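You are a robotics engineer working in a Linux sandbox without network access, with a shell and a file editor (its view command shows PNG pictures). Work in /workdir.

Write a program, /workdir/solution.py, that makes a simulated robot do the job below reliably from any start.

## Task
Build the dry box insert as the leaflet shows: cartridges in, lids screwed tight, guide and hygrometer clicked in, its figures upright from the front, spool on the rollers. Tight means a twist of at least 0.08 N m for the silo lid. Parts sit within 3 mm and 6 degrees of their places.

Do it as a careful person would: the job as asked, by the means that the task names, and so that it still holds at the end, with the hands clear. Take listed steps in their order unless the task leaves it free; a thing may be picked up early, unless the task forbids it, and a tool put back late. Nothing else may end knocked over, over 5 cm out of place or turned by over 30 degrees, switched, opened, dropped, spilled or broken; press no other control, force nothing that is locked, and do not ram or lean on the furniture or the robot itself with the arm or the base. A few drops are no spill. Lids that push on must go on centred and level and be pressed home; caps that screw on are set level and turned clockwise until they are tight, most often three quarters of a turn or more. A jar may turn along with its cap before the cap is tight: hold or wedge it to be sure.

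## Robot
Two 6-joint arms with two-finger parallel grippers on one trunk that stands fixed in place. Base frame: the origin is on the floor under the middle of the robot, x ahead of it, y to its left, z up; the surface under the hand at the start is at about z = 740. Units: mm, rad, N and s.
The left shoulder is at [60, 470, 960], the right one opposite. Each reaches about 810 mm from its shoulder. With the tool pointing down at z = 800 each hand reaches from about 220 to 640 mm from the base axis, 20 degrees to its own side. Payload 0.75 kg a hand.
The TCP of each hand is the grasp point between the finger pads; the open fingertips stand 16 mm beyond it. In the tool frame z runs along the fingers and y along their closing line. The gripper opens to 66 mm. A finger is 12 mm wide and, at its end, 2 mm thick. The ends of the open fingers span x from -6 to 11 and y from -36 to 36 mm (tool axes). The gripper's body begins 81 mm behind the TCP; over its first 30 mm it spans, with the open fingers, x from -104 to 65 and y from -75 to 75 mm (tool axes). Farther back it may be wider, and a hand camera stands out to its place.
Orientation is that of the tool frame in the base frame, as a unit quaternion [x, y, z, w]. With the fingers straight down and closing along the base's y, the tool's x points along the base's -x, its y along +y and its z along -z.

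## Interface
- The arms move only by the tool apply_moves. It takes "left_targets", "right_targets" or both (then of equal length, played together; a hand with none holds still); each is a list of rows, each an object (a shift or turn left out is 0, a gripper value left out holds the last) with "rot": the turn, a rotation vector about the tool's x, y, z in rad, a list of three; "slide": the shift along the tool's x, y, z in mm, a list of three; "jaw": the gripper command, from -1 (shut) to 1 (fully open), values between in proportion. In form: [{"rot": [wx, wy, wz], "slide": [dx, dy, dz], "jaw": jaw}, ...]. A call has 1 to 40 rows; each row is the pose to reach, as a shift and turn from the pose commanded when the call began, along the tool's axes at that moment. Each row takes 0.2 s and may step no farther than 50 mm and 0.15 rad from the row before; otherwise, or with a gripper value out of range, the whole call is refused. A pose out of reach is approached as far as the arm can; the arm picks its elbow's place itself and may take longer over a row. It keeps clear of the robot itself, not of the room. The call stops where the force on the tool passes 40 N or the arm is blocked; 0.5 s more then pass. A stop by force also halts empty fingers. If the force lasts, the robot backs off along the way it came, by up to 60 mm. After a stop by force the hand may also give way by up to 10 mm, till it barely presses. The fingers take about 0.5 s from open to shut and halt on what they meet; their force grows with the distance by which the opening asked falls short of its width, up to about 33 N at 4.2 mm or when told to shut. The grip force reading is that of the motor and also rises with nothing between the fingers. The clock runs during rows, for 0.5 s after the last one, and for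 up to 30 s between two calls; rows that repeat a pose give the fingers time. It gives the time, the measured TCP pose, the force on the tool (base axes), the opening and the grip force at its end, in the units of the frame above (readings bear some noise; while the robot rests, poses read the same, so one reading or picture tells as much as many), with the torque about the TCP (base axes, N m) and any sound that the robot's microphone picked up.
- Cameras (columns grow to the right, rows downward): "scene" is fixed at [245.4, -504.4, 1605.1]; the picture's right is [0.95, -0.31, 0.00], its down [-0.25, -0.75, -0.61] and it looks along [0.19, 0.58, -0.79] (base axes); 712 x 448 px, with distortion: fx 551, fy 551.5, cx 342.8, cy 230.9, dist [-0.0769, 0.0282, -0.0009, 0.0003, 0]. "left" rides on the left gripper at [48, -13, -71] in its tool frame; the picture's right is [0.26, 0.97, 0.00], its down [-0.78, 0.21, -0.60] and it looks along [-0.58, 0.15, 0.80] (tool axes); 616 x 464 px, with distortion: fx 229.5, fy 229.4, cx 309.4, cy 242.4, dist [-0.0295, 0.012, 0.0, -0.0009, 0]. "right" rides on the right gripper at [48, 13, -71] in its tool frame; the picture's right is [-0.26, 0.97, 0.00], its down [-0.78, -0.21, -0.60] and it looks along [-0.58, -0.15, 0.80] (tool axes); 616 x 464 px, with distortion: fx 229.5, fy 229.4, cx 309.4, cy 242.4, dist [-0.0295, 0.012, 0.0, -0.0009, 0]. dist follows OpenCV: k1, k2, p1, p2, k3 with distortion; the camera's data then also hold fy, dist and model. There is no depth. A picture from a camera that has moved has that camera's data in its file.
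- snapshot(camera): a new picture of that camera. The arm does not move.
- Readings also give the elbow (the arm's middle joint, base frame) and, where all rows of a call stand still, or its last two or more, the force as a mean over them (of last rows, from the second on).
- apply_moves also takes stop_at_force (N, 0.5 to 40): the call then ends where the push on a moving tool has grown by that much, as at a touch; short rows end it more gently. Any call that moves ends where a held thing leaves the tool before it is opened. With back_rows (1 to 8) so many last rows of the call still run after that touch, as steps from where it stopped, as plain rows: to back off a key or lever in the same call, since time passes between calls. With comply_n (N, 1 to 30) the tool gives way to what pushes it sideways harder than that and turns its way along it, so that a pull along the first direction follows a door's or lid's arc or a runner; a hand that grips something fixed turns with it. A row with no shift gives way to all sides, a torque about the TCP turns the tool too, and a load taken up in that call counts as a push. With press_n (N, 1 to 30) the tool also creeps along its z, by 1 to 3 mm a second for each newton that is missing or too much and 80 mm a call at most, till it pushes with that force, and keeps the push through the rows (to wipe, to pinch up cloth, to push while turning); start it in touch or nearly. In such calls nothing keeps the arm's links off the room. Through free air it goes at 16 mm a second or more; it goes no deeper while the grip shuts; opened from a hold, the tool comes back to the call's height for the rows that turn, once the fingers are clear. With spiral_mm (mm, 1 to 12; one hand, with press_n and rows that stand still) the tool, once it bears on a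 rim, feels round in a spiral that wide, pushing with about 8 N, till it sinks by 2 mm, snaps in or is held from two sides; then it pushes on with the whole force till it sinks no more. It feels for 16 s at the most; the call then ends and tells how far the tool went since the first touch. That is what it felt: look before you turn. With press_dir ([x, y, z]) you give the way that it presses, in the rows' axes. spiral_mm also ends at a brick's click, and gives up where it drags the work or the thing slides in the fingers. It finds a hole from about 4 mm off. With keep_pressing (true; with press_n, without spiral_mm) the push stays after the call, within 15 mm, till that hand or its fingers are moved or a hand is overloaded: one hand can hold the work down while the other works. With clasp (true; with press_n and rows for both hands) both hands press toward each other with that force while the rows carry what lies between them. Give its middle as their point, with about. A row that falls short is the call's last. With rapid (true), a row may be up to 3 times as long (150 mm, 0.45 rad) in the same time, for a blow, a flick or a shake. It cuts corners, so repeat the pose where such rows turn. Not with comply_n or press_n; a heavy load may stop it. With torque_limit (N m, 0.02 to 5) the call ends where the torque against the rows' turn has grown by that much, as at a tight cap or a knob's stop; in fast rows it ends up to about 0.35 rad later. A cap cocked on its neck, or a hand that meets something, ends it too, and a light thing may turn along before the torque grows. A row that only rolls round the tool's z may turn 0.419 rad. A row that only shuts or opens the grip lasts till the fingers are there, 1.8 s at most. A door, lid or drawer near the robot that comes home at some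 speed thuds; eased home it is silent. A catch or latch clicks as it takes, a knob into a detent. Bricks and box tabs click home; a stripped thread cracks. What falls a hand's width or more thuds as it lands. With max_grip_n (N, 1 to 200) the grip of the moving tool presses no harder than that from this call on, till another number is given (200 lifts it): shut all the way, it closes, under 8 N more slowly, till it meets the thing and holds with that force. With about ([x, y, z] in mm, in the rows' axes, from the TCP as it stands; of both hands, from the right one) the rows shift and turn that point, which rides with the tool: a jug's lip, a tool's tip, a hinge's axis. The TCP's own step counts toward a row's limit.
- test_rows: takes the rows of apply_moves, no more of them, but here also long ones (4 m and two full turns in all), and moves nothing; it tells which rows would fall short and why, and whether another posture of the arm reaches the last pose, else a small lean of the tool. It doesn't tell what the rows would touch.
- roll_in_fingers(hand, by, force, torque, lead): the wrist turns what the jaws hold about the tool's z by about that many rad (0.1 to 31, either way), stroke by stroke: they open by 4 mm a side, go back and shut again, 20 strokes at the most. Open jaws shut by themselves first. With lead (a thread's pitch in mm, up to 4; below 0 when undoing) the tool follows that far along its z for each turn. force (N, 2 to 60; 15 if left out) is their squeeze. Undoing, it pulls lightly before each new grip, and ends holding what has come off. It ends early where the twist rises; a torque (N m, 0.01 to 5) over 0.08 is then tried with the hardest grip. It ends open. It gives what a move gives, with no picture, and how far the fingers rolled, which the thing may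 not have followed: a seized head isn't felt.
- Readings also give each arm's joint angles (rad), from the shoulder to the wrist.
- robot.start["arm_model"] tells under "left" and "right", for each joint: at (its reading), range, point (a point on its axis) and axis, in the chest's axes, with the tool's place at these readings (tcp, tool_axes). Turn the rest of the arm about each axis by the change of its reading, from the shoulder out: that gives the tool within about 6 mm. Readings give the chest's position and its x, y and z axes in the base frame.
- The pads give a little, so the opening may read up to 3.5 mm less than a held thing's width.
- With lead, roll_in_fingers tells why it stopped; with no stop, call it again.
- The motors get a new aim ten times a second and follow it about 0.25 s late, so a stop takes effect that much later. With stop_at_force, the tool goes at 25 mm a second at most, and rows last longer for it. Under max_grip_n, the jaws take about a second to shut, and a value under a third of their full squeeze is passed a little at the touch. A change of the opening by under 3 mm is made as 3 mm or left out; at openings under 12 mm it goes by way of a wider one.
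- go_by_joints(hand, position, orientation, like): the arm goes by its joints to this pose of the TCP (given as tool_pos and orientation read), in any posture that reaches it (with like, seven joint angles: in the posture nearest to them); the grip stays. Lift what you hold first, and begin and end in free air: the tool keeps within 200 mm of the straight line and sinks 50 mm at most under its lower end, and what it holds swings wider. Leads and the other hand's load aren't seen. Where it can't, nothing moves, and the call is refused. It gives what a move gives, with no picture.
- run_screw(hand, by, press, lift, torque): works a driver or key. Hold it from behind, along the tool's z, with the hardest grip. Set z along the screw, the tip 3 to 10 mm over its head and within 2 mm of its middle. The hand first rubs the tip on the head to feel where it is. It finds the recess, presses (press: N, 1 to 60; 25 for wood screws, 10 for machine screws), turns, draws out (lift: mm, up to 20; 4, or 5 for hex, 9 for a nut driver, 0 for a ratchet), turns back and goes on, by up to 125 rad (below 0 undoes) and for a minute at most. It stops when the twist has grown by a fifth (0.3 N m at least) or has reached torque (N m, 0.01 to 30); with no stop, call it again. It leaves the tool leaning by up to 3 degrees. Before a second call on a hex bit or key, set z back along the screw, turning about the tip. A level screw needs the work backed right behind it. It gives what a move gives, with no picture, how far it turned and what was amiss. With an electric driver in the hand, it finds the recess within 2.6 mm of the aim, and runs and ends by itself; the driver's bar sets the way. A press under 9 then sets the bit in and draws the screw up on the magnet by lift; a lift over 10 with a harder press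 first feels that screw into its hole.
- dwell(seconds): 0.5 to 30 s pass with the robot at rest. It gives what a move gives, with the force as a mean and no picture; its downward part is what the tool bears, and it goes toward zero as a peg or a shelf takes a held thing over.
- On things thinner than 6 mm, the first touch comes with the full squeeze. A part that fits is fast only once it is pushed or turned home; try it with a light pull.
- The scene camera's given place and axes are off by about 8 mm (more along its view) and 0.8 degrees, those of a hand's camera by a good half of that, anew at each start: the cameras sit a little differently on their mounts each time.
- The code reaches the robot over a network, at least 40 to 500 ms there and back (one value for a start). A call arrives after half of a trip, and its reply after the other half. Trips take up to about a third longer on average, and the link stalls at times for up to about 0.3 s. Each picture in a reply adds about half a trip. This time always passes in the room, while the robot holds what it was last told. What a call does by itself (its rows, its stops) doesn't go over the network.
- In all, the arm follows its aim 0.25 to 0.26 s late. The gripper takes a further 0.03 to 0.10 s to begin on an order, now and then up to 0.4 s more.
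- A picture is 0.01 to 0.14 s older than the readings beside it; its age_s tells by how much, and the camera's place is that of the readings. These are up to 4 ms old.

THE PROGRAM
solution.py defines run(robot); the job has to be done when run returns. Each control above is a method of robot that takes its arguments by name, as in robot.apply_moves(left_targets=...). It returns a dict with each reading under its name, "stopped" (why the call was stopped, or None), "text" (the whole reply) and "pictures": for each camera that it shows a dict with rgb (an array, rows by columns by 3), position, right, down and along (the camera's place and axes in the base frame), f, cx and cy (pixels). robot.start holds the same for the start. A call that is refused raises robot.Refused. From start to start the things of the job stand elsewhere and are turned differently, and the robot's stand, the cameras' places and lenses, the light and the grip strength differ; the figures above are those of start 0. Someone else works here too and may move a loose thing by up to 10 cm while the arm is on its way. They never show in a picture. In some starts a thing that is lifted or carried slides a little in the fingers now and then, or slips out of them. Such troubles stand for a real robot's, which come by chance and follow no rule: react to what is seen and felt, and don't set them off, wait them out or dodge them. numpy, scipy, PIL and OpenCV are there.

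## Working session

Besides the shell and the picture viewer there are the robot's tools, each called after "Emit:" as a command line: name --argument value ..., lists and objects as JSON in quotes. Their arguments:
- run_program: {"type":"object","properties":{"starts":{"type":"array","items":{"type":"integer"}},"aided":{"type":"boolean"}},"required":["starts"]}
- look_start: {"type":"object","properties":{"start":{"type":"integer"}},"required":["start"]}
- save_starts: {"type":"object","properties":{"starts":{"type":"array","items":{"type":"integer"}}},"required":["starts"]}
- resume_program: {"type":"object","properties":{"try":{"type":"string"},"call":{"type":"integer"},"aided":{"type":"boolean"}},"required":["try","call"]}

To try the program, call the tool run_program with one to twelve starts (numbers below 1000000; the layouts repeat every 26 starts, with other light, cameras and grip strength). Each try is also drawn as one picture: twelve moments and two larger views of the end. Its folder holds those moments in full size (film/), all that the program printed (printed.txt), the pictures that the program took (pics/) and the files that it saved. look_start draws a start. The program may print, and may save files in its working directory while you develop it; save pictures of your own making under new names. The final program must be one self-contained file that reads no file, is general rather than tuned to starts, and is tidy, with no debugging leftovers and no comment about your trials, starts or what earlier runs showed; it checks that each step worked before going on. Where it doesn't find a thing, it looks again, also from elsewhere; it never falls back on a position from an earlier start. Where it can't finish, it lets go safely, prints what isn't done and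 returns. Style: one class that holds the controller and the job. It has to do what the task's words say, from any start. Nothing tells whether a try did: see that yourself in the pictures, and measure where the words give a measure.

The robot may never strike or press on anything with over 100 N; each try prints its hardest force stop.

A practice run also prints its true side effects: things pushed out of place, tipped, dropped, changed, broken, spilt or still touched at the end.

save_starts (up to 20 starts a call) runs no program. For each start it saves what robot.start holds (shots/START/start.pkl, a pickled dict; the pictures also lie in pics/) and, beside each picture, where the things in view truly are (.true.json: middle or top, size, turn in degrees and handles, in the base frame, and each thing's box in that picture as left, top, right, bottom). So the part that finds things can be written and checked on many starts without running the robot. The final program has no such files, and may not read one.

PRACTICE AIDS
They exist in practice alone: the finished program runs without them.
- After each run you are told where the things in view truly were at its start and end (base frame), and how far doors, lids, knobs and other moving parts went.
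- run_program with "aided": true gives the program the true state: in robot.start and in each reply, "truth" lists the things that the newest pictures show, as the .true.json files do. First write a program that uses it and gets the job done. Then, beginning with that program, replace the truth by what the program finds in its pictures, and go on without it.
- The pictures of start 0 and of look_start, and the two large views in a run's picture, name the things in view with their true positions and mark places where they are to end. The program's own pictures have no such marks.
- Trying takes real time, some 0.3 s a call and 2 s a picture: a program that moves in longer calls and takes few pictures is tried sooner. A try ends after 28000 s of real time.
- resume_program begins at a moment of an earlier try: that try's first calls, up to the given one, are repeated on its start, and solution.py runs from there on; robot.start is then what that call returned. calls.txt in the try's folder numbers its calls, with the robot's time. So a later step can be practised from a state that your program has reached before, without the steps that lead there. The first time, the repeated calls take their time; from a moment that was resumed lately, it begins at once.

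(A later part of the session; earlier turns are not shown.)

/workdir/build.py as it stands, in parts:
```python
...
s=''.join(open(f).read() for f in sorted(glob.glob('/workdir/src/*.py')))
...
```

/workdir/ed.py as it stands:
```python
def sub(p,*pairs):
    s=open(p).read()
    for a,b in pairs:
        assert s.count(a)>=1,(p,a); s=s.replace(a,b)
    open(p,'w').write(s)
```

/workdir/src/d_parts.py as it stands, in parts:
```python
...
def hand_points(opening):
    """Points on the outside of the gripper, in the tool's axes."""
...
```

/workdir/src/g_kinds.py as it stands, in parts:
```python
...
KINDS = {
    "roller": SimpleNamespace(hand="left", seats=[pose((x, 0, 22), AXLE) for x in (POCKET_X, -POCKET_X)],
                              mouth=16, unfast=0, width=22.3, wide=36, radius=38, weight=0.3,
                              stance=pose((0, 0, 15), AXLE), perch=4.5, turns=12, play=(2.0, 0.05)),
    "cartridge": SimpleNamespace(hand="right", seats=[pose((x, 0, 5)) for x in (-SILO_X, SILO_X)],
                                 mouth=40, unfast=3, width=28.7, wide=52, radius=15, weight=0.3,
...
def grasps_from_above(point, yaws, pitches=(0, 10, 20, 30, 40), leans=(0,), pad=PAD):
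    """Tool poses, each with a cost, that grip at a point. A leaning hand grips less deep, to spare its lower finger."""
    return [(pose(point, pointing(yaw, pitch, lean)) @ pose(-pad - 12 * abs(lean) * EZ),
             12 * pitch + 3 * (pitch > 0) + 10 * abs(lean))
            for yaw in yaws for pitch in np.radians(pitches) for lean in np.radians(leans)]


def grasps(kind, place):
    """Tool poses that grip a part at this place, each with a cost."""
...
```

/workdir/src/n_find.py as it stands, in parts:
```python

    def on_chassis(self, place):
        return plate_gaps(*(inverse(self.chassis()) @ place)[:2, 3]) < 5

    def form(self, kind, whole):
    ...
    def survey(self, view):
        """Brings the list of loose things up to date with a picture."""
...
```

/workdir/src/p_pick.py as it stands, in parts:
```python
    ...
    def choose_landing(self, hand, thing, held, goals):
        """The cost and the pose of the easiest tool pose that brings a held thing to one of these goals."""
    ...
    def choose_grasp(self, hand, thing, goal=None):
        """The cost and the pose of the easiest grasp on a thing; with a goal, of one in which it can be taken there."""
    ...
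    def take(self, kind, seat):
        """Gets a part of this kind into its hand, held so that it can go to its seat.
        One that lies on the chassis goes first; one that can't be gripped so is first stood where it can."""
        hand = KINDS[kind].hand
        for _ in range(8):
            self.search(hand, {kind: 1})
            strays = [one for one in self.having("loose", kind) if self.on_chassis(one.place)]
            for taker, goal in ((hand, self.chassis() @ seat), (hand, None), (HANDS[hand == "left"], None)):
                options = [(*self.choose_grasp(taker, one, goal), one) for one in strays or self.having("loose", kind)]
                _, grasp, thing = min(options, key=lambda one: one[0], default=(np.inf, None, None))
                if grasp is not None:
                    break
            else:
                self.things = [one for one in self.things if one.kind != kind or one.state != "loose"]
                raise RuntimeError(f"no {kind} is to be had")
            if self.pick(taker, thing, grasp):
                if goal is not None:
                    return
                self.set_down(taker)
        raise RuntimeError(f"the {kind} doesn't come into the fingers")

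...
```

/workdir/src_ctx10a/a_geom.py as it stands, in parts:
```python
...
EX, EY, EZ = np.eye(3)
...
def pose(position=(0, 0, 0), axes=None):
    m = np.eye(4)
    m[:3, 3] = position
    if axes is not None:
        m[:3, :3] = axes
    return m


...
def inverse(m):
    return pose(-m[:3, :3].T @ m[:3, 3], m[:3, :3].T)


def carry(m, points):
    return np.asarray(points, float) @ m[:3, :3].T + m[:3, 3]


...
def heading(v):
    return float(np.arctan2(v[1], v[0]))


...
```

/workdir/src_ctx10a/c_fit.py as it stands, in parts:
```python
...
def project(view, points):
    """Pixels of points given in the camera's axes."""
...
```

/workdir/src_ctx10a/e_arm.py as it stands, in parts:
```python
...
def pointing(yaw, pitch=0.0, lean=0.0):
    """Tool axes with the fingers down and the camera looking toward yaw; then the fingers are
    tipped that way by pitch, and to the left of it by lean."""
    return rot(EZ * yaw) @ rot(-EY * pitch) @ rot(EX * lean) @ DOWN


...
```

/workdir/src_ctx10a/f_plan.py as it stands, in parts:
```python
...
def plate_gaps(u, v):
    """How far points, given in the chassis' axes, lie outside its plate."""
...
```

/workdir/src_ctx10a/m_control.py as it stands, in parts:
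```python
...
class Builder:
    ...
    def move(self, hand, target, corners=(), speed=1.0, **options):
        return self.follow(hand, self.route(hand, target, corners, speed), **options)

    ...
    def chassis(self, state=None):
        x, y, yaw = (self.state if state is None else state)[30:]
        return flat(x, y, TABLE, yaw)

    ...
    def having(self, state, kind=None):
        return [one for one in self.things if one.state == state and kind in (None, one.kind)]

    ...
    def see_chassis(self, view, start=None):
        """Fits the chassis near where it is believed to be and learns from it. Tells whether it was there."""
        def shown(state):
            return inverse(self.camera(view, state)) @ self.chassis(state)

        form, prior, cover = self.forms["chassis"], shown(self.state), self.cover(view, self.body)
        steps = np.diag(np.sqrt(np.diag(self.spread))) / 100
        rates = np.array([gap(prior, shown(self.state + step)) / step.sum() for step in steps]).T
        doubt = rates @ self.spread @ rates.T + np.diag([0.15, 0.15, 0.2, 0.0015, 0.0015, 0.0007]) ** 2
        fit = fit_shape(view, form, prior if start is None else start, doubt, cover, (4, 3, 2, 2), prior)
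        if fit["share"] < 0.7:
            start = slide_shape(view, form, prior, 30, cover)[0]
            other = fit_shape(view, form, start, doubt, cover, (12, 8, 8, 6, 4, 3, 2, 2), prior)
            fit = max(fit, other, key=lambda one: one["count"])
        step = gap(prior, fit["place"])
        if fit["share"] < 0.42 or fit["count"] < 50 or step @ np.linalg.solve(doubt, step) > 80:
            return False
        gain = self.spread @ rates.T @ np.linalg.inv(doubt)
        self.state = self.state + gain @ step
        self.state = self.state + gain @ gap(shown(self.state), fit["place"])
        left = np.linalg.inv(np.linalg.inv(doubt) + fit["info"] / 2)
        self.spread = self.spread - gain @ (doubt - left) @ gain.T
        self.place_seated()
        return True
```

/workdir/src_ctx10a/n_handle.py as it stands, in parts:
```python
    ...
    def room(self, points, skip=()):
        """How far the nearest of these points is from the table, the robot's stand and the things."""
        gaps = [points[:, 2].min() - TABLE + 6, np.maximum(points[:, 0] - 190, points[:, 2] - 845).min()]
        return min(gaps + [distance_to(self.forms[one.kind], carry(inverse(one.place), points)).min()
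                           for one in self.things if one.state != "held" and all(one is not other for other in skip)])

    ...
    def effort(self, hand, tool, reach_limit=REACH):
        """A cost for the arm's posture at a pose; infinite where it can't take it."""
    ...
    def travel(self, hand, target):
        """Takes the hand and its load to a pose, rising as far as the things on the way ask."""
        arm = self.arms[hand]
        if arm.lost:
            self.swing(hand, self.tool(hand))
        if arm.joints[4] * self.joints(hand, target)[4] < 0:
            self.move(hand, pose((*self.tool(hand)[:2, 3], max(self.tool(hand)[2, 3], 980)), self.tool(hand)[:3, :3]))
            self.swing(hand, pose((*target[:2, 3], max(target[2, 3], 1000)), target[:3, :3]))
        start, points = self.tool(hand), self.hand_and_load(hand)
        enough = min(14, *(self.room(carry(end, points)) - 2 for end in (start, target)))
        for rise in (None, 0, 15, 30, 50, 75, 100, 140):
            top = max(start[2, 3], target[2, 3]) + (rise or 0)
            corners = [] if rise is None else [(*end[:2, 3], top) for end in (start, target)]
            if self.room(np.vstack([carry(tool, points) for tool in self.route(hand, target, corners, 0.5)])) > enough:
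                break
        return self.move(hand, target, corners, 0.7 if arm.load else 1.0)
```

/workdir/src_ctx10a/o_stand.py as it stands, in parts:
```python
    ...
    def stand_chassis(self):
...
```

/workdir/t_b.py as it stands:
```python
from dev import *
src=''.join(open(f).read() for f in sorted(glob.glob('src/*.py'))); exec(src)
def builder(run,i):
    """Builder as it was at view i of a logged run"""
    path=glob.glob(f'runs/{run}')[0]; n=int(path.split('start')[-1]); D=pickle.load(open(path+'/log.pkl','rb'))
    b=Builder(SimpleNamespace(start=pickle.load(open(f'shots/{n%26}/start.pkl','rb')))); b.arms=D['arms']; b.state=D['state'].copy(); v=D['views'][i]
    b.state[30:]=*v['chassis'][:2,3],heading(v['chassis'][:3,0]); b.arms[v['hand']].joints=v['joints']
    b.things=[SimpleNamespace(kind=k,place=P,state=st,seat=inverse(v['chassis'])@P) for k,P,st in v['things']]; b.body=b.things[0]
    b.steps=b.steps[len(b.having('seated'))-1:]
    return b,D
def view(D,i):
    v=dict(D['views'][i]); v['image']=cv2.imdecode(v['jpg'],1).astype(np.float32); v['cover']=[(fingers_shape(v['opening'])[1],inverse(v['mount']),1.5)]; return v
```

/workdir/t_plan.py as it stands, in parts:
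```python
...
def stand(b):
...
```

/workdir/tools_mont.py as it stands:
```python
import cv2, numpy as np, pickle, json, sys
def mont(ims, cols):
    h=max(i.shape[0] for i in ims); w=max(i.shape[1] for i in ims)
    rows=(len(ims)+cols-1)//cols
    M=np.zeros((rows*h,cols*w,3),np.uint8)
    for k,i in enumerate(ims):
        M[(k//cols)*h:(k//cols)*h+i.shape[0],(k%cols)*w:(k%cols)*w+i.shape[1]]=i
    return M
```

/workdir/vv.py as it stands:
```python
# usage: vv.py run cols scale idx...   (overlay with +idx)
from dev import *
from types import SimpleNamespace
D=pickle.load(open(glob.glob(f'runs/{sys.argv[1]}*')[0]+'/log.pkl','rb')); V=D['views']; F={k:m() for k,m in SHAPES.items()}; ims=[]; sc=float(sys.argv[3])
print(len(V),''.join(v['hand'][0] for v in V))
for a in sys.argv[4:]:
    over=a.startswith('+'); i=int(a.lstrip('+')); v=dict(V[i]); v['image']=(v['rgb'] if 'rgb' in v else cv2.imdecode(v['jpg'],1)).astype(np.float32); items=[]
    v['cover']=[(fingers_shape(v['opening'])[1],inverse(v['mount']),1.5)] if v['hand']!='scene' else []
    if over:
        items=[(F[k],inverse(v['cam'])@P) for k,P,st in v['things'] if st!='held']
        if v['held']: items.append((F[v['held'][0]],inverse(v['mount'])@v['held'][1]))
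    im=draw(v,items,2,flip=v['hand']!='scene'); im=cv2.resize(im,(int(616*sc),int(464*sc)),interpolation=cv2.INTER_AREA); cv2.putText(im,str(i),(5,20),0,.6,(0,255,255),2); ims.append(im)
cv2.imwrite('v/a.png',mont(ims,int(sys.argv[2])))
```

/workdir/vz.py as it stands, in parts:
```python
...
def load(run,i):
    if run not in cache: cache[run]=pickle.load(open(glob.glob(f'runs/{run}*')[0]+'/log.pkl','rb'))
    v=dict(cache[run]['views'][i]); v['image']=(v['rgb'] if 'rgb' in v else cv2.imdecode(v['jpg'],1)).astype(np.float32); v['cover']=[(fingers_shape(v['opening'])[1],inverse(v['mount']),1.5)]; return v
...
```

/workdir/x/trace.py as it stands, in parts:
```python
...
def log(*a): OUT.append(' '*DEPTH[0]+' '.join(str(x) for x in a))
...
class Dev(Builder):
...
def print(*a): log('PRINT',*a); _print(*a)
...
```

View /workdir/runs/038_start173/film.png

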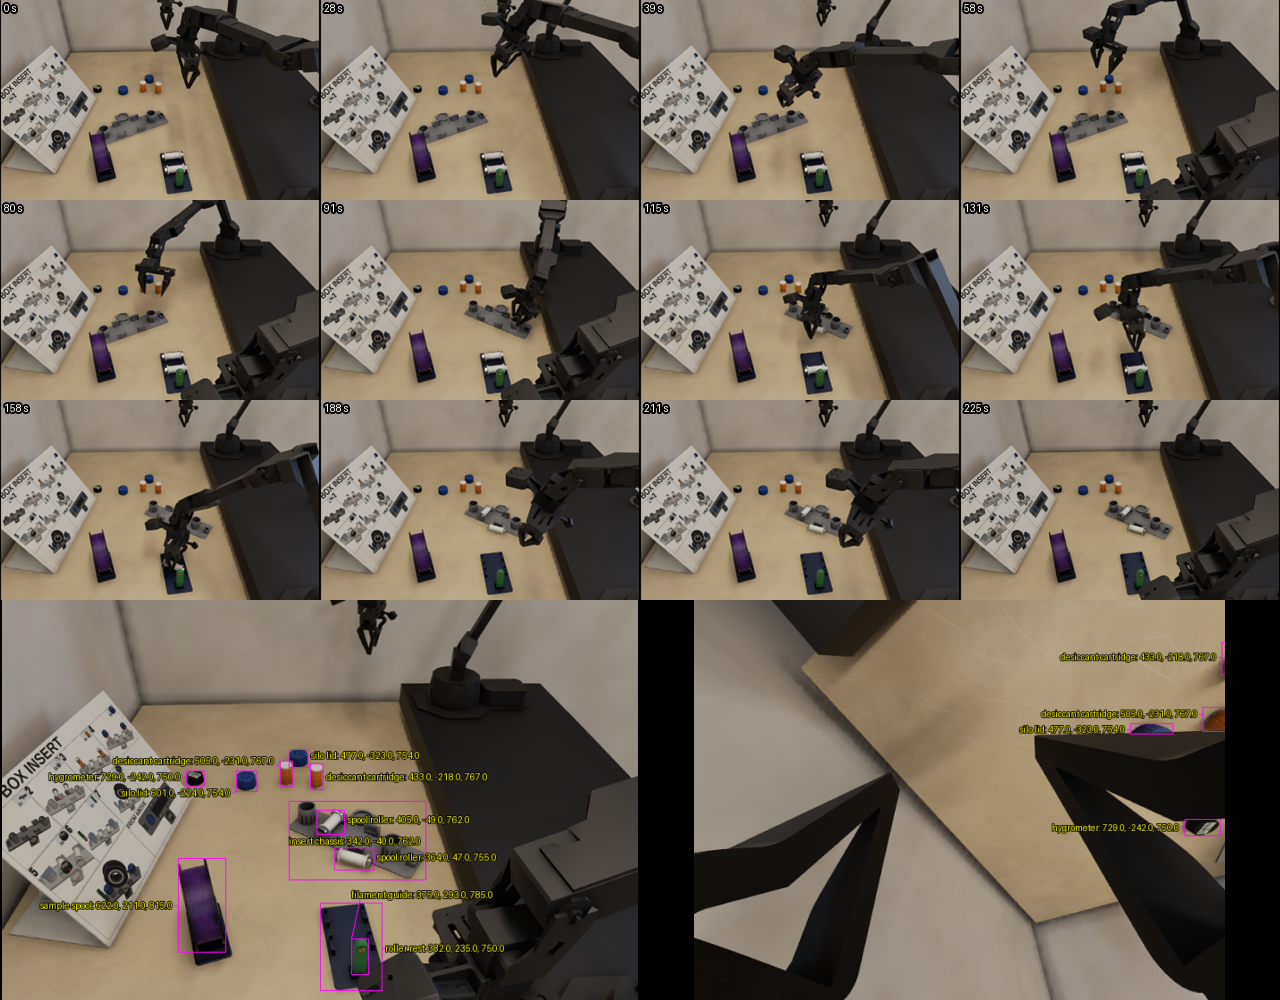

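```bash
cd /workdir && cat > t_r.py <<'E'
from t_b import *
np.set_printoptions(precision=2,suppress=True)
b,D=builder('038_start173',20)
for th in b.having('loose','roller'):
    print(th.place[:3,3])
    for tool,c in grasps('roller',th.place)[:20]:
        e=b.effort('left',tool)
        if e<np.inf and c<4:
            sw=np.vstack([carry(tool,hand_points(36)-k*EZ) for k in (0,15,40)])
            print('  z',tool[:3,2],'c %.1f e %.1f room %.1f land %.1f'%(c,e,b.room(sw,[th]),b.choose_landing('left',th,inverse(tool)@th.place,[b.chassis()@KINDS['roller'].seats[0]])[0]), [(o.kind,round(b.room(sw,[p for p in b.things if p is not o]),1)) for o in b.things if o.kind in('guide','rest','roller') and o is not th])
E
python3 t_r.py | sed 's/np.float64//g'; sed 's/  */ /g' runs/038_start168/trace.txt | sed -n '/BUILD lid/,/BUILD hyg/p' | grep -vE "^ (see v|SAID|survey)" | cut -c1-150 | head -70
```

```text
[392.02 187.64 759.79]
  z [ 0.  0. -1.] c 0.0 e 2.8 room 13.5 land 8.4 [('guide', (13.8)), ('roller', (13.5)), ('rest', (13.8))]
  z [-0.02  0.17 -0.98] c 1.7 e 2.5 room 12.6 land 4.4 [('guide', (12.6)), ('roller', (12.6)), ('rest', (12.6))]
  z [ 0.02 -0.17 -0.98] c 1.7 e 3.4 room 8.6 land 4.4 [('guide', (12.6)), ('roller', (8.6)), ('rest', (12.6))]
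  z [-0.04  0.34 -0.94] c 3.5 e 2.4 room 11.6 land 1.4 [('guide', (11.6)), ('roller', (11.6)), ('rest', (11.6))]
  z [ 0.  0. -1.] c 0.0 e 0.3 room 13.5 land 8.1 [('guide', (13.8)), ('roller', (13.5)), ('rest', (13.8))]
  z [ 0.02 -0.17 -0.98] c 1.7 e 0.3 room 8.6 land 4.5 [('guide', (12.6)), ('roller', (8.6)), ('rest', (12.6))]
  z [-0.02  0.17 -0.98] c 1.7 e 0.4 room 12.6 land 4.5 [('guide', (12.6)), ('roller', (12.6)), ('rest', (12.6))]
  z [ 0.04 -0.34 -0.94] c 3.5 e 2.0 room 2.0 land 1.4 [('guide', (2.0)), ('roller', (6.0)), ('rest', (11.6))]
  z [-0.04  0.34 -0.94] c 3.5 e 0.6 room 11.6 land 1.4 [('guide', (11.6)), ('roller', (11.6)), ('rest', (11.6))]
[384.97 242.32 759.26]
  z [ 0.  0. -1.] c 0.0 e 3.0 room -3.4 land 8.2 [('guide', (-3.4)), ('roller', (13.3)), ('rest', (13.3))]
  z [-0.02  0.17 -0.98] c 1.7 e 2.6 room -3.6 land 4.4 [('guide', (-3.6)), ('roller', (8.4)), ('rest', (12.0))]
  z [ 0.02 -0.17 -0.98] c 1.7 e 3.9 room -3.2 land 4.4 [('guide', (-3.2)), ('roller', (12.0)), ('rest', (12.0))]
  z [-0.05  0.34 -0.94] c 3.5 e 2.4 room 5.1 land 1.4 [('guide', (8.5)), ('roller', (5.1)), ('rest', (11.1))]
  z [ 0.  0. -1.] c 0.0 e 0.2 room -3.4 land 8.2 [('guide', (-3.4)), ('roller', (13.3)), ('rest', (13.3))]
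  z [ 0.02 -0.17 -0.98] c 1.7 e 0.3 room -3.0 land 4.4 [('guide', (-3.0)), ('roller', (12.0)), ('rest', (12.0))]
  z [-0.02  0.17 -0.98] c 1.7 e 0.4 room -3.6 land 4.4 [('guide', (-3.6)), ('roller', (8.6)), ('rest', (12.0))]
  z [ 0.05 -0.34 -0.94] c 3.5 e 3.0 room -4.2 land 1.4 [('guide', (-4.2)), ('roller', (11.1)), ('rest', (9.6))]
  z [-0.05  0.34 -0.94] c 3.5 e 0.6 room 5.1 land 1.4 [('guide', (8.5)), ('roller', (5.1)), ('rest', (11.1))]
BUILD lid [-99. 0. 36.] #133 t283
 PICK right lid@[ 551. -256. 741.] [ 552. -256. 767.] #133 t283
 pick -> True open 44.8 pitch 0
 HOVER right [-99. 0. 36.] #142 t302
 see_load v51 -> True 0.76/74 [ 1.6 -0.7 26.4] tilt -1.1
 see_chassis v51 -> True 0.65/214 [-0. -0. 0.1]
 see_load v52 -> True 0.72/70 [ 1.4 -0.7 26.6] tilt -0.5
 see_chassis v52 -> True 0.72/194 [ 0. -0. 0.]
 lower right [-99. 0. 36.] 15 -> True [ 0.4 0.3 15.3] F[1. 0. 2.]
 lower right [-99. 0. 36.] 4.50 -> True [ 0.1 -0.3 3.9] F[-3. -5. 9.]
 SITS right lid@[293. 25. 780.] [-99. 0. 36.] 4.50 #150 t317
 see_chassis v53 -> True 0.66/311 [ 0.4 -1.7 -0. ]
 sits -> True TRUE[-99.6 0.3 40. ] y81 t0
 SCREW right lid@[292. 23. 776.] #151 t317
 see_chassis v54 -> True 0.75/184 [-0.4 0.2 -0.1]
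 TIGHTEN right #175 t422
 twist right -> -0.18 
 twist right -> -0.03 
 twist right -> 0.14 
 twist right -> 0.18 
 twist right -> 0.28 
 tighten -> True roll -2.15 F[ 2. 3. -1.]
 FAR right [ 0.9 2.2 11.8] at [289. 20. 867.]
 SITS right lid@[292. 24. 776.] [-99. 0. 36.] 0 #182 t431
 see_chassis v55 -> False 0.10/37 [0. 0. 0.]
 see_chassis v55 [ 69. -134. 155.] -> False 0.70/236 [0. 0. 0.]
 see_chassis v55 [ 69. -134. 155.] -> True 0.72/248 [ 0. -0.1 -0. ]
 sits -> True TRUE[-99.4 0.4 36. ] y-99 t0
BUILD lid [99. 0. 36.] #183 t431
 STAND_CHASSIS #183 t431
 DRAG right [96. 1. 44.] 37 .. #183 t431
 see_chassis v56 -> True 0.58/156 [0.1 0.6 0.1]
 see_chassis v57 -> True 0.53/96 [0.1 0.1 0. ]
 see_chassis v58 -> True 0.68/211 [-0.1 0.4 -0.3]
 drag -> None [378.1 -33.1 -37. ]
 PICK right lid@[ 639. -374. 740.] [ 639. -374. 766.] #195 t453
 pick -> True open 45.0 pitch 0
 HOVER right [99. 0. 36.] #204 t471
 see_load v62 -> True 0.69/67 [ 0.9 -0.6 24.8] tilt -0.7
 see_chassis v62 -> True 0.54/58 [-0.3 0.3 -0. ]
 see_load v63 -> True 0.72/70 [ 1.1 -0.5 24.7] tilt -1.2
 see_chassis v63 -> False 0.55/49 [0. 0. 0.]
 SEEK_CHASSIS right #208 t480
 see_chassis v64 -> True 0.70/351 [ 0.2 0.3 -0.1]
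 see_load v65 -> True 0.71/69 [ 0.9 -0.6 24.8] tilt -0.9
 see_chassis v65 -> True 0.50/62 [-0.2 -0.1 0. ]
 see_load v66 -> True 0.74/72 [ 1.1 -0.5 24.7] tilt -1.2
 see_chassis v66 -> False 0.49/45 [0. 0. 0.]
 SEEK_CHASSIS right #214 t496
 see_chassis v67 -> True 0.70/354 [ 0.2 0.2 -0. ]
 see_load v68 -> True 0.69/67 [ 0.9 -0.5 24.8] tilt -0.9
 see_chassis v68 -> True 0.50/64 [-0.1 0. 0. ]
 see_load v69 -> True 0.74/73 [ 1.1 -0.5 24.6] tilt -1.3
 see_chassis v69 -> False 0.55/49 [0. 0. 0.]
 SEEK_CHASSIS right #220 t511
 see_chassis v70 -> True 0.70/360 [ 0.1 0.1 -0. ]
 see_load v71 -> True 0.74/72 [ 0.9 -0.5 24.7] tilt -1.0
 see_chassis v71 -> True 0.50/61 [-0.1 -0. 0. ]
 see_load v72 -> True 0.76/74 [ 1. -0.5 24.7] tilt -1.1
 see_chassis v72 -> False 0.49/44 [0. 0. 0.]
 SEEK_CHASSIS right #226 t527
 see_chassis v73 -> True 0.69/350 [ 0.1 0.1 -0. ]
PRINT Setback: the lid can't be brought over its seat.
RECOVER #228 t534
BUILD lid [99. 0. 36.] #231 t538
 HOVER right [99. 0. 36.] #231 t538
 see_load v74 -> True 0.76/74 [ 0.8 -0.5 24.7] tilt -0.9
 see_chassis v74 -> True 0.47/60 [-0.1 -0.1 0. ]
 see_load v75 -> True 0.74/73 [ 1.1 -0.4 24.6] tilt -1.2
 see_chassis v75 -> False 0.53/48 [0. 0. 0.]
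```

```bash
cd /workdir && python3 vv.py 038_start168 2 1 +62 +63 && grep -h "see_chassis" runs/03[0-8]*/trace.txt | sed 's/  */ /g' | grep -oE "(True|False) [0-9.]+/[0-9]+" | awk '{split($2,a,"/"); b=(a[2]<20?"<20":a[2]<35?"<35":a[2]<50?"<50":a[2]<70?"<70":a[2]<100?"<100":">=100"); s=(a[1]<0.3?"s<.3":a[1]<0.42?"s<.42":a[1]<0.55?"s<.55":"s>=.55"); n[$1" "b" "s]++} END{for(k in n) print k,n[k]}' | sort
```

```text
119 lllllllllllllrrrrrrrrrrrllllllllllllrrrrrrrrrrrrrrrrrrrrrrrrrrrrrrrrrrrrrrrrrrrrrrrrrrrrrrrrrrrrrrrrrllllllrrrllllrrrrr
False <100 s<.3 20
False <100 s<.55 1
False <20 s<.3 137
False <35 s<.3 43
False <35 s<.55 1
False <50 s<.3 75
False <50 s<.42 1
False <50 s<.55 8
False <50 s>=.55 2
False <70 s<.3 36
False <70 s<.42 1
False >=100 s<.3 43
False >=100 s<.42 6
False >=100 s<.55 1
False >=100 s>=.55 1
True <100 s<.55 87
True <100 s>=.55 116
True <70 s<.55 18
True <70 s>=.55 11
True >=100 s<.55 67
True >=100 s>=.55 3503
```

View /workdir/v/a.png

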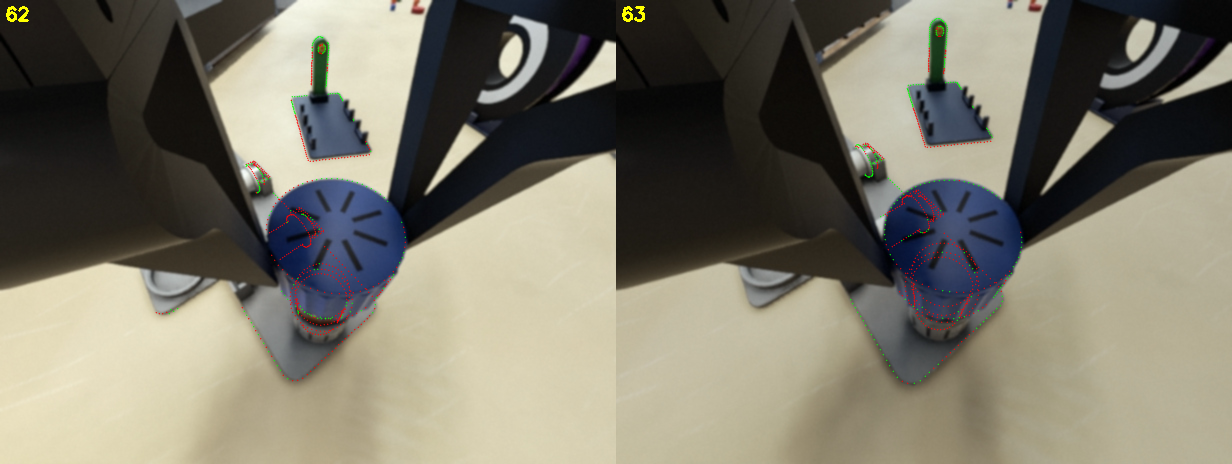

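```bash
cd /workdir && python3 - <<'E'
from ed import sub
sub('src/m_control.py',('fit["count"] < 50 or step','fit["count"] < 30 or step'))
E
cat > x/deep.py <<'E'
# experiment: deep roller grip, rollers only
_grasps=grasps
def grasps(kind,place):
    if kind!='roller': return _grasps(kind,place)
    out=[]
    for shift in (0,-11,11):
        for yaw in heading(place[:3,2])+np.array([0,np.pi]):
            for pitch in np.radians((0,15)):
                for lean in np.radians((0,-10,10,-15,15)):
                    out.append((pose(carry(place,shift*EZ),pointing(yaw,pitch,lean))@pose((-3,0,-3.0)),12*pitch+3*(pitch>0)+10*abs(lean)+0.2*abs(shift)))
    return out
_build=Dev.build
def build(s,kind,seat):
    if kind!='roller': s.steps=s.steps[:1]; return
    _build(s,kind,seat)
Dev.build=build
E
python3 build.py x/trace.py x/deep.py; grep -n "def apart" -A4 src/a_geom.py
```

```text
2017 lines
66:def apart(a, b):
67-    """One figure for how far two poses are apart: about a mm for each mm or degree."""
68-    return np.linalg.norm(gap(a, b) * (1, 1, 1, 60, 60, 60))
69-
70-
```

Emit:
run_program --starts '[173,156,133,111,117]' --aided true

```text
start 173: the program ran to its end; ended at 167 s after 96 calls; force stops 0; side effects: none; picture: runs/039_start173/film.png
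truly, at the start (base frame, mm): insert chassis middle [548.0, -5.0, 762.0], turned 26.0 degrees; spool roller middle [382.0, 238.0, 760.0], turned 7.0 degrees; spool roller middle [389.0, 183.0, 760.0], turned 7.0 degrees; desiccant cartridge middle [433.0, -218.0, 767.0], turned -80.0 degrees; desiccant cartridge middle [505.0, -231.0, 767.0], turned -3.0 degrees; sample spool middle [622.0, 211.0, 815.0], turned -71.0 degrees; silo lid middle [601.0, -224.0, 754.0], turned -164.0 degrees; silo lid middle [477.0, -323.0, 754.0], turned -125.0 degrees; hygrometer middle [729.0, -242.0, 750.0], turned 153.0 degrees; filament guide middle [376.0, 289.0, 785.0], turned -83.0 degrees; roller rest middle [383.0, 232.0, 750.0], turned -83.0 degrees; spool chock middle [622.0, 211.0, 752.0], turned -71.0 degrees
truly, at the end (base frame, mm): insert chassis middle [341.0, -40.0, 762.0], turned -33.0 degrees; spool roller middle [338.0, -6.0, 762.0], turned -123.0 degrees; spool roller middle [405.0, -49.0, 762.0], turned -123.0 degrees; desiccant cartridge middle [433.0, -218.0, 767.0], turned -80.0 degrees; desiccant cartridge middle [505.0, -231.0, 767.0], turned -3.0 degrees; sample spool middle [622.0, 211.0, 815.0], turned -71.0 degrees; silo lid middle [601.0, -224.0, 754.0], turned -164.0 degrees; silo lid middle [477.0, -323.0, 754.0], turned -125.0 degrees; hygrometer middle [729.0, -242.0, 750.0], turned 153.0 degrees; filament guide middle [376.0, 291.0, 785.0], turned -83.0 degrees; roller rest middle [383.0, 234.0, 750.0], turned -83.0 degrees
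The insert is built.

start 156: the program ran to its end; ended at 186 s after 100 calls; force stops 0; side effects: none; picture: runs/039_start156/film.png
truly, at the start (base frame, mm): insert chassis middle [383.0, -19.0, 762.0], turned 171.0 degrees; spool roller middle [487.0, 314.0, 760.0], turned -3.0 degrees; spool roller middle [487.0, 246.0, 759.0], turned 135.0 degrees; desiccant cartridge middle [605.0, -23.0, 767.0], turned 155.0 degrees; desiccant cartridge middle [373.0, -190.0, 767.0], turned -77.0 degrees; sample spool middle [617.0, 385.0, 815.0], turned -112.0 degrees; silo lid middle [506.0, -173.0, 754.0], turned -112.0 degrees; silo lid middle [622.0, -282.0, 754.0], turned -86.0 degrees; hygrometer middle [653.0, -200.0, 750.0], turned -33.0 degrees; filament guide middle [490.0, 366.0, 785.0], turned -93.0 degrees; roller rest middle [487.0, 308.0, 750.0], turned -93.0 degrees
truly, at the end (base frame, mm): insert chassis middle [329.0, -31.0, 762.0], turned -41.0 degrees; spool roller middle [392.0, -49.0, 762.0], turned 49.0 degrees; desiccant cartridge middle [605.0, -23.0, 767.0], turned 155.0 degrees; desiccant cartridge middle [373.0, -190.0, 767.0], turned -77.0 degrees; sample spool middle [617.0, 385.0, 815.0], turned -112.0 degrees; silo lid middle [506.0, -173.0, 754.0], turned -112.0 degrees; silo lid middle [622.0, -282.0, 754.0], turned -86.0 degrees; hygrometer middle [653.0, -200.0, 750.0], turned -33.0 degrees; filament guide middle [491.0, 367.0, 785.0], turned -93.0 degrees; roller rest middle [487.0, 309.0, 750.0], turned -93.0 degrees; spool chock middle [617.0, 385.0, 752.0], turned -112.0 degrees
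The insert is built.

start 133: the program ran to its end; ended at 186 s after 107 calls; force stops 0; side effects: none; picture: runs/039_start133/film.png
truly, at the start (base frame, mm): insert chassis middle [574.0, 6.0, 762.0], turned 169.0 degrees; spool roller middle [500.0, 255.0, 760.0], turned 37.0 degrees; spool roller middle [533.0, 211.0, 760.0], turned 37.0 degrees; desiccant cartridge middle [558.0, -142.0, 767.0], turned -92.0 degrees; desiccant cartridge middle [359.0, -201.0, 767.0], turned -112.0 degrees; sample spool middle [696.0, 248.0, 815.0], turned -69.0 degrees; silo lid middle [601.0, -218.0, 754.0], turned -27.0 degrees; silo lid middle [631.0, -335.0, 754.0], turned -129.0 degrees; hygrometer middle [686.0, -188.0, 750.0], turned -55.0 degrees; filament guide middle [468.0, 296.0, 785.0], turned -53.0 degrees; roller rest middle [503.0, 250.0, 750.0], turned -53.0 degrees
truly, at the end (base frame, mm): insert chassis middle [343.0, -24.0, 762.0], turned -33.0 degrees; spool roller middle [340.0, 10.0, 762.0], turned -123.0 degrees; spool roller middle [407.0, -33.0, 762.0], turned -123.0 degrees; desiccant cartridge middle [558.0, -142.0, 767.0], turned -92.0 degrees; desiccant cartridge middle [359.0, -201.0, 767.0], turned -112.0 degrees; sample spool middle [696.0, 248.0, 815.0], turned -69.0 degrees; silo lid middle [601.0, -218.0, 754.0], turned -27.0 degrees; silo lid middle [631.0, -335.0, 754.0], turned -129.0 degrees; hygrometer middle [686.0, -188.0, 750.0], turned -55.0 degrees; filament guide middle [466.0, 299.0, 785.0], turned -53.0 degrees; roller rest middle [500.0, 253.0, 750.0], turned -53.0 degrees
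The insert is built.

start 111: the program ran to its end; ended at 167 s after 96 calls; force stops 0; side effects: none; picture: runs/039_start111/film.png
truly, at the start (base frame, mm): insert chassis middle [366.0, 13.0, 762.0], turned -30.0 degrees; spool roller middle [428.0, 308.0, 760.0], turned -2.0 degrees; spool roller middle [426.0, 253.0, 760.0], turned -2.0 degrees; desiccant cartridge middle [417.0, -193.0, 767.0], turned -106.0 degrees; desiccant cartridge middle [489.0, -229.0, 767.0], turned -76.0 degrees; sample spool middle [641.0, 314.0, 815.0], turned -98.0 degrees; silo lid middle [563.0, -184.0, 754.0], turned -64.0 degrees; silo lid middle [662.0, -282.0, 754.0], turned 139.0 degrees; hygrometer middle [623.0, -102.0, 750.0], turned 34.0 degrees; filament guide middle [429.0, 360.0, 785.0], turned -92.0 degrees; roller rest middle [427.0, 302.0, 750.0], turned -92.0 degrees
truly, at the end (base frame, mm): insert chassis middle [335.0, -22.0, 762.0], turned -38.0 degrees; spool roller middle [399.0, -37.0, 762.0], turned -128.0 degrees; desiccant cartridge middle [417.0, -193.0, 767.0], turned -106.0 degrees; desiccant cartridge middle [489.0, -229.0, 767.0], turned -76.0 degrees; sample spool middle [641.0, 314.0, 815.0], turned -98.0 degrees; silo lid middle [563.0, -184.0, 754.0], turned -64.0 degrees; silo lid middle [662.0, -282.0, 754.0], turned 139.0 degrees; hygrometer middle [623.0, -102.0, 750.0], turned 34.0 degrees; filament guide middle [429.0, 361.0, 785.0], turned -92.0 degrees; roller rest middle [427.0, 304.0, 750.0], turned -92.0 degrees
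The insert is built.

start 117: the program ran to its end; ended at 195 s after 106 calls; force stops 0; side effects: none; picture: runs/039_start117/film.png
truly, at the start (base frame, mm): insert chassis middle [417.0, 109.0, 762.0], turned -166.0 degrees; spool roller middle [460.0, 346.0, 760.0], turned -36.0 degrees; spool roller middle [428.0, 301.0, 760.0], turned -36.0 degrees; desiccant cartridge middle [464.0, -23.0, 767.0], turned 1.0 degrees; desiccant cartridge middle [466.0, -223.0, 767.0], turned -89.0 degrees; sample spool middle [601.0, 322.0, 815.0], turned -91.0 degrees; silo lid middle [634.0, -144.0, 754.0], turned -93.0 degrees; silo lid middle [530.0, -199.0, 754.0], turned -49.0 degrees; hygrometer middle [560.0, -87.0, 750.0], turned -63.0 degrees; filament guide middle [490.0, 389.0, 785.0], turned -126.0 degrees; roller rest middle [456.0, 341.0, 750.0], turned -126.0 degrees; spool chock middle [601.0, 322.0, 752.0], turned -91.0 degrees
truly, at the end (base frame, mm): insert chassis middle [322.0, -30.0, 762.0], turned -47.0 degrees; spool roller middle [327.0, 5.0, 762.0], turned -137.0 degrees; spool roller middle [382.0, -53.0, 762.0], turned -137.0 degrees; desiccant cartridge middle [464.0, -23.0, 767.0], turned 1.0 degrees; desiccant cartridge middle [466.0, -223.0, 767.0], turned -89.0 degrees; sample spool middle [601.0, 322.0, 815.0], turned -91.0 degrees; silo lid middle [634.0, -144.0, 754.0], turned -93.0 degrees; silo lid middle [530.0, -199.0, 754.0], turned -49.0 degrees; hygrometer middle [560.0, -87.0, 750.0], turned -63.0 degrees; filament guide middle [492.0, 390.0, 785.0], turned -126.0 degrees; roller rest middle [457.0, 343.0, 750.0], turned -126.0 degrees; spool chock middle [601.0, 322.0, 752.0], turned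 -91.0 degrees
The insert is built.
```

```bash
cd /workdir; for s in 173 156 133 111 117; do echo "== $s"; sed 's/  */ /g' runs/039_start$s/trace.txt | grep -E "pick ->|see_load|lower|END roller|SAID|press" | cut -c1-120; done
```

```text
== 173
 pick -> True open 18.2 pitch 0
 see_load v25 -> True 0.74/89 [2.9 0.3 3.4] tilt 89.8
 see_load v26 -> True 0.77/93 [2.9 0.3 3.4] tilt 89.8
 lower left [40. 0. 22.] 9 -> True [-0.1 -0.8 8.3] F[-7. 11. 1.]
 lower left [40. 0. 22.] 0 -> True [ 0. -0. -0.7] F[-5. 9. 6.]
 pick -> True open 19.3 pitch 15
 see_load v31 -> True 0.62/71 [14.7 0.3 5.1] tilt 89.7
 see_load v32 -> True 0.77/88 [14.8 0.2 4.9] tilt 89.8
 lower left [-40. 0. 22.] 9 -> True [-0.1 0.3 7.5] F[1. 1. 2.]
 lower left [-40. 0. 22.] 0 -> True [ 0.4 -0.3 -1.2] F[-4. 8. 5.]
END roller TRUE[-39.5 -0.1 22. ] y-90 t23 TRUE[40.1 0.3 22. ] y-90 t7
== 156
 pick -> True open 20.7 pitch 15
 see_load v27 -> True 0.73/94 [5. 0.5 7.6] tilt 89.7
 see_load v28 -> True 0.75/97 [5. 0.5 7.7] tilt 89.7
 lower left [40. 0. 22.] 9 -> True [-0.9 -0. 7.8] F[-4. 9. 1.]
 lower left [40. 0. 22.] 0 -> True [-0.1 0.2 -1.3] F[-4. 7. 7.]
 pick -> True open 19.1 pitch 15
 see_load v33 -> True 0.76/74 [14.2 0.6 4.7] tilt 89.6
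 see_load v34 -> True 0.82/80 [14.1 0.7 4.7] tilt 89.8
 lower left [-40. 0. 22.] 9 -> True [-0.4 0.2 7.8] F[-1. -0. 2.]
 lower left [-40. 0. 22.] 0 -> True [-0.2 0. -1.4] F[-5. 9. 5.]
END roller TRUE[-40.1 -0.7 22. ] y-90 t23 TRUE[40.9 0.7 22. ] y90 t7
== 133
 pick -> True open 18.5 pitch 0
 see_load v27 -> True 0.67/62 [3.9 0.3 3.4] tilt 90.0
 see_load v28 -> True 0.73/68 [3.9 0.3 3.4] tilt 89.9
 lower left [40. 0. 22.] 9 -> True [ 0.4 -0.1 10.2] F[1. 0. 2.]
 lower left [40. 0. 22.] 0 -> True [-0.2 0.2 -0.6] F[-5. 7. 7.]
 pick -> True open 19.6 pitch 15
 see_load v33 -> True 0.55/54 [15.3 0.3 6. ] tilt 88.5
 see_load v34 -> True 0.56/66 [15.3 0.3 6.1] tilt 88.5
 lower left [-40. 0. 22.] 9 -> True [-0. 0.2 10.5] F[-4. 6. 1.]
 lower left [-40. 0. 22.] 0 -> True [-0.3 -0.6 -0.2] F[-2. 2. 2.]
END roller TRUE[-39.5 -0.1 22. ] y-90 t23 TRUE[40.1 0.3 22. ] y-90 t4
== 111
 pick -> True open 18.0 pitch 0
 see_load v25 -> True 0.73/87 [2.6 0.3 2.2] tilt 89.4
 see_load v26 -> True 0.78/93 [2.6 0.4 2.2] tilt 89.3
 lower left [40. 0. 22.] 9 -> True [-0.7 0. 9.6] F[-5. 8. 1.]
 lower left [40. 0. 22.] 0 -> True [0.3 0.2 0.1] F[-8. 12. 8.]
 pick -> True open 19.4 pitch 15
 see_load v31 -> True 0.58/60 [13.2 0.3 5.7] tilt 89.1
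 see_load v32 -> True 0.71/75 [13.3 0.3 5.8] tilt 89.3
 lower left [-40. 0. 22.] 9 -> True [-1.8 1.3 7.8] F[-2. 3. 2.]
 lower left [-40. 0. 22.] 0 -> True [-0.2 0.2 -0.6] F[-4. 8. 6.]
END roller TRUE[-40. 0.6 22. ] y-90 t23 TRUE[41.2 0.6 22. ] y-90 t3
== 117
 pick -> True open 18.0 pitch 0
 see_load v31 -> True 0.70/80 [2.5 0.4 1.6] tilt 89.2
 see_load v32 -> True 0.75/89 [2.5 0.4 1.6] tilt 89.2
 lower left [40. 0. 22.] 9 -> True [-0.2 -0.4 9.3] F[-5. 8. 1.]
 lower left [40. 0. 22.] 0 -> True [-1.1 0.9 0.6] F[-4. 7. 8.]
 pick -> True open 19.9 pitch 15
 see_load v37 -> True 0.60/72 [-7.1 0.6 5.3] tilt 88.4
 see_load v38 -> True 0.88/106 [-7.1 0.4 4.2] tilt 88.3
 lower left [-40. 0. 22.] 9 -> True [ 0.8 -1.1 9.5] F[ 0. -2. 2.]
 lower left [-40. 0. 22.] 0 -> True [-0.1 0.2 -0.9] F[-4. 5. 6.]
END roller TRUE[-40.7 0.5 22. ] y-90 t27 TRUE[39.2 1.2 22. ] y-90 t1
```

```bash
cd /workdir && for s in 111 117; do sed 's/  */ /g' runs/033_start$s/trace.txt | grep -E "SAID|LOSE|END roller|PRINT" | cut -c1-160 | head -8; ls runs/033_start$s/film | tail -3; done; python3 - <<'E'
from dev import *
import glob
for s in (111,117):
    V=pickle.load(open(f'runs/033_start{s}/log.pkl','rb'))['views']
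    print(s,[(t['centre'],t['yaw']) for t in V[-1]['truth'] if 'spool roller' in t['name']])
ims=[]
for run,name in (('033_start111','spool roller'),('033_start117','spool roller'),('037_start154','desiccant cartridge'),('032_start113','filament guide')):
    V=pickle.load(open(f'runs/{run}/log.pkl','rb'))['views']; n=0
    for v in V:
        for t in v['truth']:
            if t['name']==name and t['centre'][0]<230 and n<2:
                p=carry(inverse(v['cam']),np.array(t['centre'])); px=project(v,p)
                if 0<p[2] and 30<px[0]<586 and 30<px[1]<434:
                    n+=1; im=cv2.copyMakeBorder(cv2.imdecode(v['jpg'],1)[...,::-1].copy(),75,75,75,75,0); x,y=px.astype(int)
                    ims.append(cv2.resize(np.clip(255*(im[y:y+150,x:x+150]/255)**0.6,0,255).astype(np.uint8),None,fx=2,fy=2,interpolation=cv2.INTER_CUBIC)); print(run,t['centre'],v['cam'][:3,3].round())
cv2.imwrite('v/a.png',mont(ims,4))
E
```

```text
 SAID stopped in row 3 (left hand): the held thing left the tool; the commanded pose is now the measured one
PRINT Setback: the roller has slipped out of the fingers.
 LOSE left roller@[425. 253. 783.] #71 t126
 PRINT Slip injected 0 roller [426. 252. 782.]
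PRINT Setback: the roller has slipped out of the fingers.
 LOSE left roller@[426. 252. 784.] #90 t150
 SAID stopped in row 4 (left hand): the held thing left the tool; the commanded pose is now the measured one
PRINT Setback: the roller has slipped out of the fingers.
09_735s.png
10_818s.png
11_908s.png
 PRINT Slip injected 0 roller [428. 302. 781.]
PRINT Setback: the roller has slipped out of the fingers.
 LOSE left roller@[431. 302. 785.] #80 t148
 SAID stopped in row 4 (left hand): the held thing left the tool; the commanded pose is now the measured one
PRINT Setback: the roller has slipped out of the fingers.
 LOSE left roller@[428. 303. 792.] #95 t169
 SAID stopped in row 10 (left hand): the held thing left the tool; the commanded pose is now the measured one
PRINT Setback: the roller has slipped out of the fingers.
09_877s.png
10_1033s.png
11_1117s.png
111 [([342.0, -65.0, 762.0], -114.0), ([416.0, -98.0, 762.0], -114.0)]
117 [([181.0, 133.0, 755.0], -61.0), ([384.0, -71.0, 762.0], -137.0)]
033_start117 [181.0, 133.0, 755.0] [ 365.  419. 1044.]
033_start117 [181.0, 133.0, 755.0] [ 338.  267. 1042.]
037_start154 [201.0, 14.0, 755.0] [251.  73. 983.]
037_start154 [201.0, 14.0, 755.0] [ 260. -123.  955.]
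032_start113 [187.0, 104.0, 747.0] [ 220.  216. 1043.]
032_start113 [187.0, 104.0, 747.0] [ 207.  244. 1042.]
```

View /workdir/v/a.png

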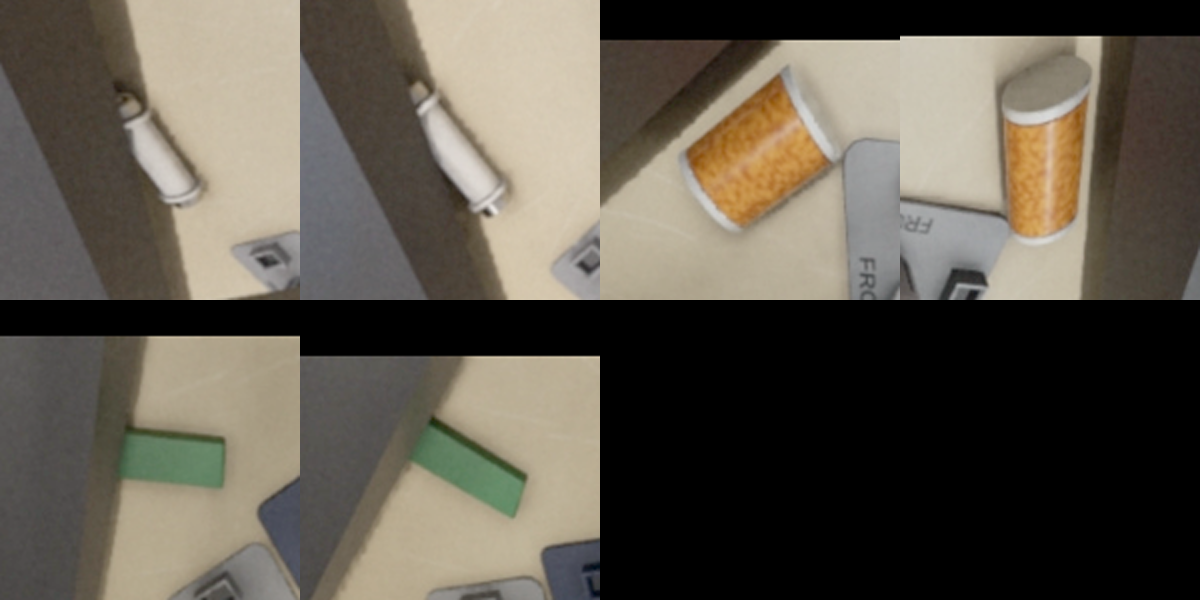

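```bash
cd /workdir && python3 - <<'E'
from ed import sub
sub('src/g_kinds.py',('pose(-pad - 12 * abs(lean) * EZ)','pose(-pad - 6 * abs(lean) * EZ)'),
 ('mouth=16, unfast=0, width=22.3, wide=36','mouth=16, unfast=0, width=21, wide=34'))
sub('src/n_handle.py',('''        return self.move(hand, target, corners, 0.7 if arm.load else 1.0)''','''        # A load goes slowly: should it slip out, it doesn't roll far.
        return self.move(hand, target, corners, 0.35 if arm.load else 1.0)'''))
sub('src/n_find.py',('''    def on_chassis(self, place):
        return plate_gaps(*(inverse(self.chassis()) @ place)[:2, 3]) < 5
''','''    def on_chassis(self, place, margin=5):
        return plate_gaps(*(inverse(self.chassis()) @ place)[:2, 3]) < margin
'''))
sub('src/p_pick.py',('''            else:
                self.things = [one''','''            else:
                # One that has come to lie against the chassis is free once that is slid away.
                if not strays and any(self.on_chassis(one.place, 45) for one in self.having("loose", kind)):
                    self.stand_chassis()
                self.things = [one'''))
E
grep -n "on_chassis" src/*.py | cut -c1-140; cat > t_r2.py <<'E'
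from t_plan import *
b,D=builder('038_start173',36)
print([(t.kind,t.place[:3,3].round()) for t in b.having('loose','roller')])
if not b.having('loose','roller'):
    b.camera=lambda v:v['cam']; b.setbacks=1; b.survey(view(D,36))
b.holders=[(*t.place[:2,3],48) for t in b.things if t.kind in ('guide','spool')]
th=b.having('loose','roller')[0]; print(th.place[:3,3], b.choose_grasp('left',th)[0], b.state[30:])
print(stand(b), b.choose_grasp('left',th,b.chassis()@b.steps[0][1])[0])
E
python3 t_r2.py; python3 t_r.py | sed 's/np.float64//g' | cut -c1-70
```

```text
src/n_find.py:2:    def on_chassis(self, place, margin=5):
src/n_find.py:13:        height, tilt = play or ((6, 0.05) if self.on_chassis(thing.place) else KINDS[thing.kind].play)
src/p_pick.py:113:            strays = [one for one in self.having("loose", kind) if self.on_chassis(one.place)]
src/p_pick.py:121:                if not strays and any(self.on_chassis(one.place, 45) for one in self.having("loose", kind)):
[]
[371.   58.3 758.8] inf [381.7 -18.7  -0.6]
 |l-96 p0 4/4 g-20>381,-63,-21 6.117035208247364
[392.02 187.64 759.79]
  z [ 0.  0. -1.] c 0.0 e 2.8 room 13.5 land 8.2 [('guide', (13.8)), (
  z [-0.02  0.17 -0.98] c 1.7 e 2.5 room 11.5 land 6.2 [('guide', (11.
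  z [ 0.02 -0.17 -0.98] c 1.7 e 3.4 room 8.4 land 6.2 [('guide', (11.5
  z [-0.04  0.34 -0.94] c 3.5 e 2.4 room 9.6 land 4.0 [('guide', (9.6)
  z [ 0.  0. -1.] c 0.0 e 0.3 room 13.5 land 7.9 [('guide', (13.8)), (
  z [ 0.02 -0.17 -0.98] c 1.7 e 0.3 room 8.6 land 6.3 [('guide', (11.5
  z [-0.02  0.17 -0.98] c 1.7 e 0.4 room 11.5 land 6.3 [('guide', (11.
  z [ 0.04 -0.34 -0.94] c 3.5 e 2.1 room 2.7 land 4.0 [('guide', (2.7)
  z [-0.04  0.34 -0.94] c 3.5 e 0.6 room 9.6 land 4.0 [('guide', (9.6)
[384.97 242.32 759.26]
  z [ 0.  0. -1.] c 0.0 e 3.0 room -3.4 land 8.0 [('guide', (-3.4)), (
  z [-0.02  0.17 -0.98] c 1.7 e 2.6 room -3.8 land 6.2 [('guide', (-3.
  z [ 0.02 -0.17 -0.98] c 1.7 e 3.9 room -3.0 land 6.2 [('guide', (-3.
  z [-0.05  0.34 -0.94] c 3.5 e 2.4 room 4.0 land 3.9 [('guide', (7.8)
  z [ 0.  0. -1.] c 0.0 e 0.2 room -3.4 land 8.0 [('guide', (-3.4)), (
  z [ 0.02 -0.17 -0.98] c 1.7 e 0.3 room -2.8 land 6.2 [('guide', (-2.
  z [-0.02  0.17 -0.98] c 1.7 e 0.4 room -3.8 land 6.2 [('guide', (-3.
  z [ 0.05 -0.34 -0.94] c 3.5 e 3.1 room -4.9 land 3.9 [('guide', (-4.
  z [-0.05  0.34 -0.94] c 3.5 e 0.6 room 4.0 land 3.9 [('guide', (7.8)
```

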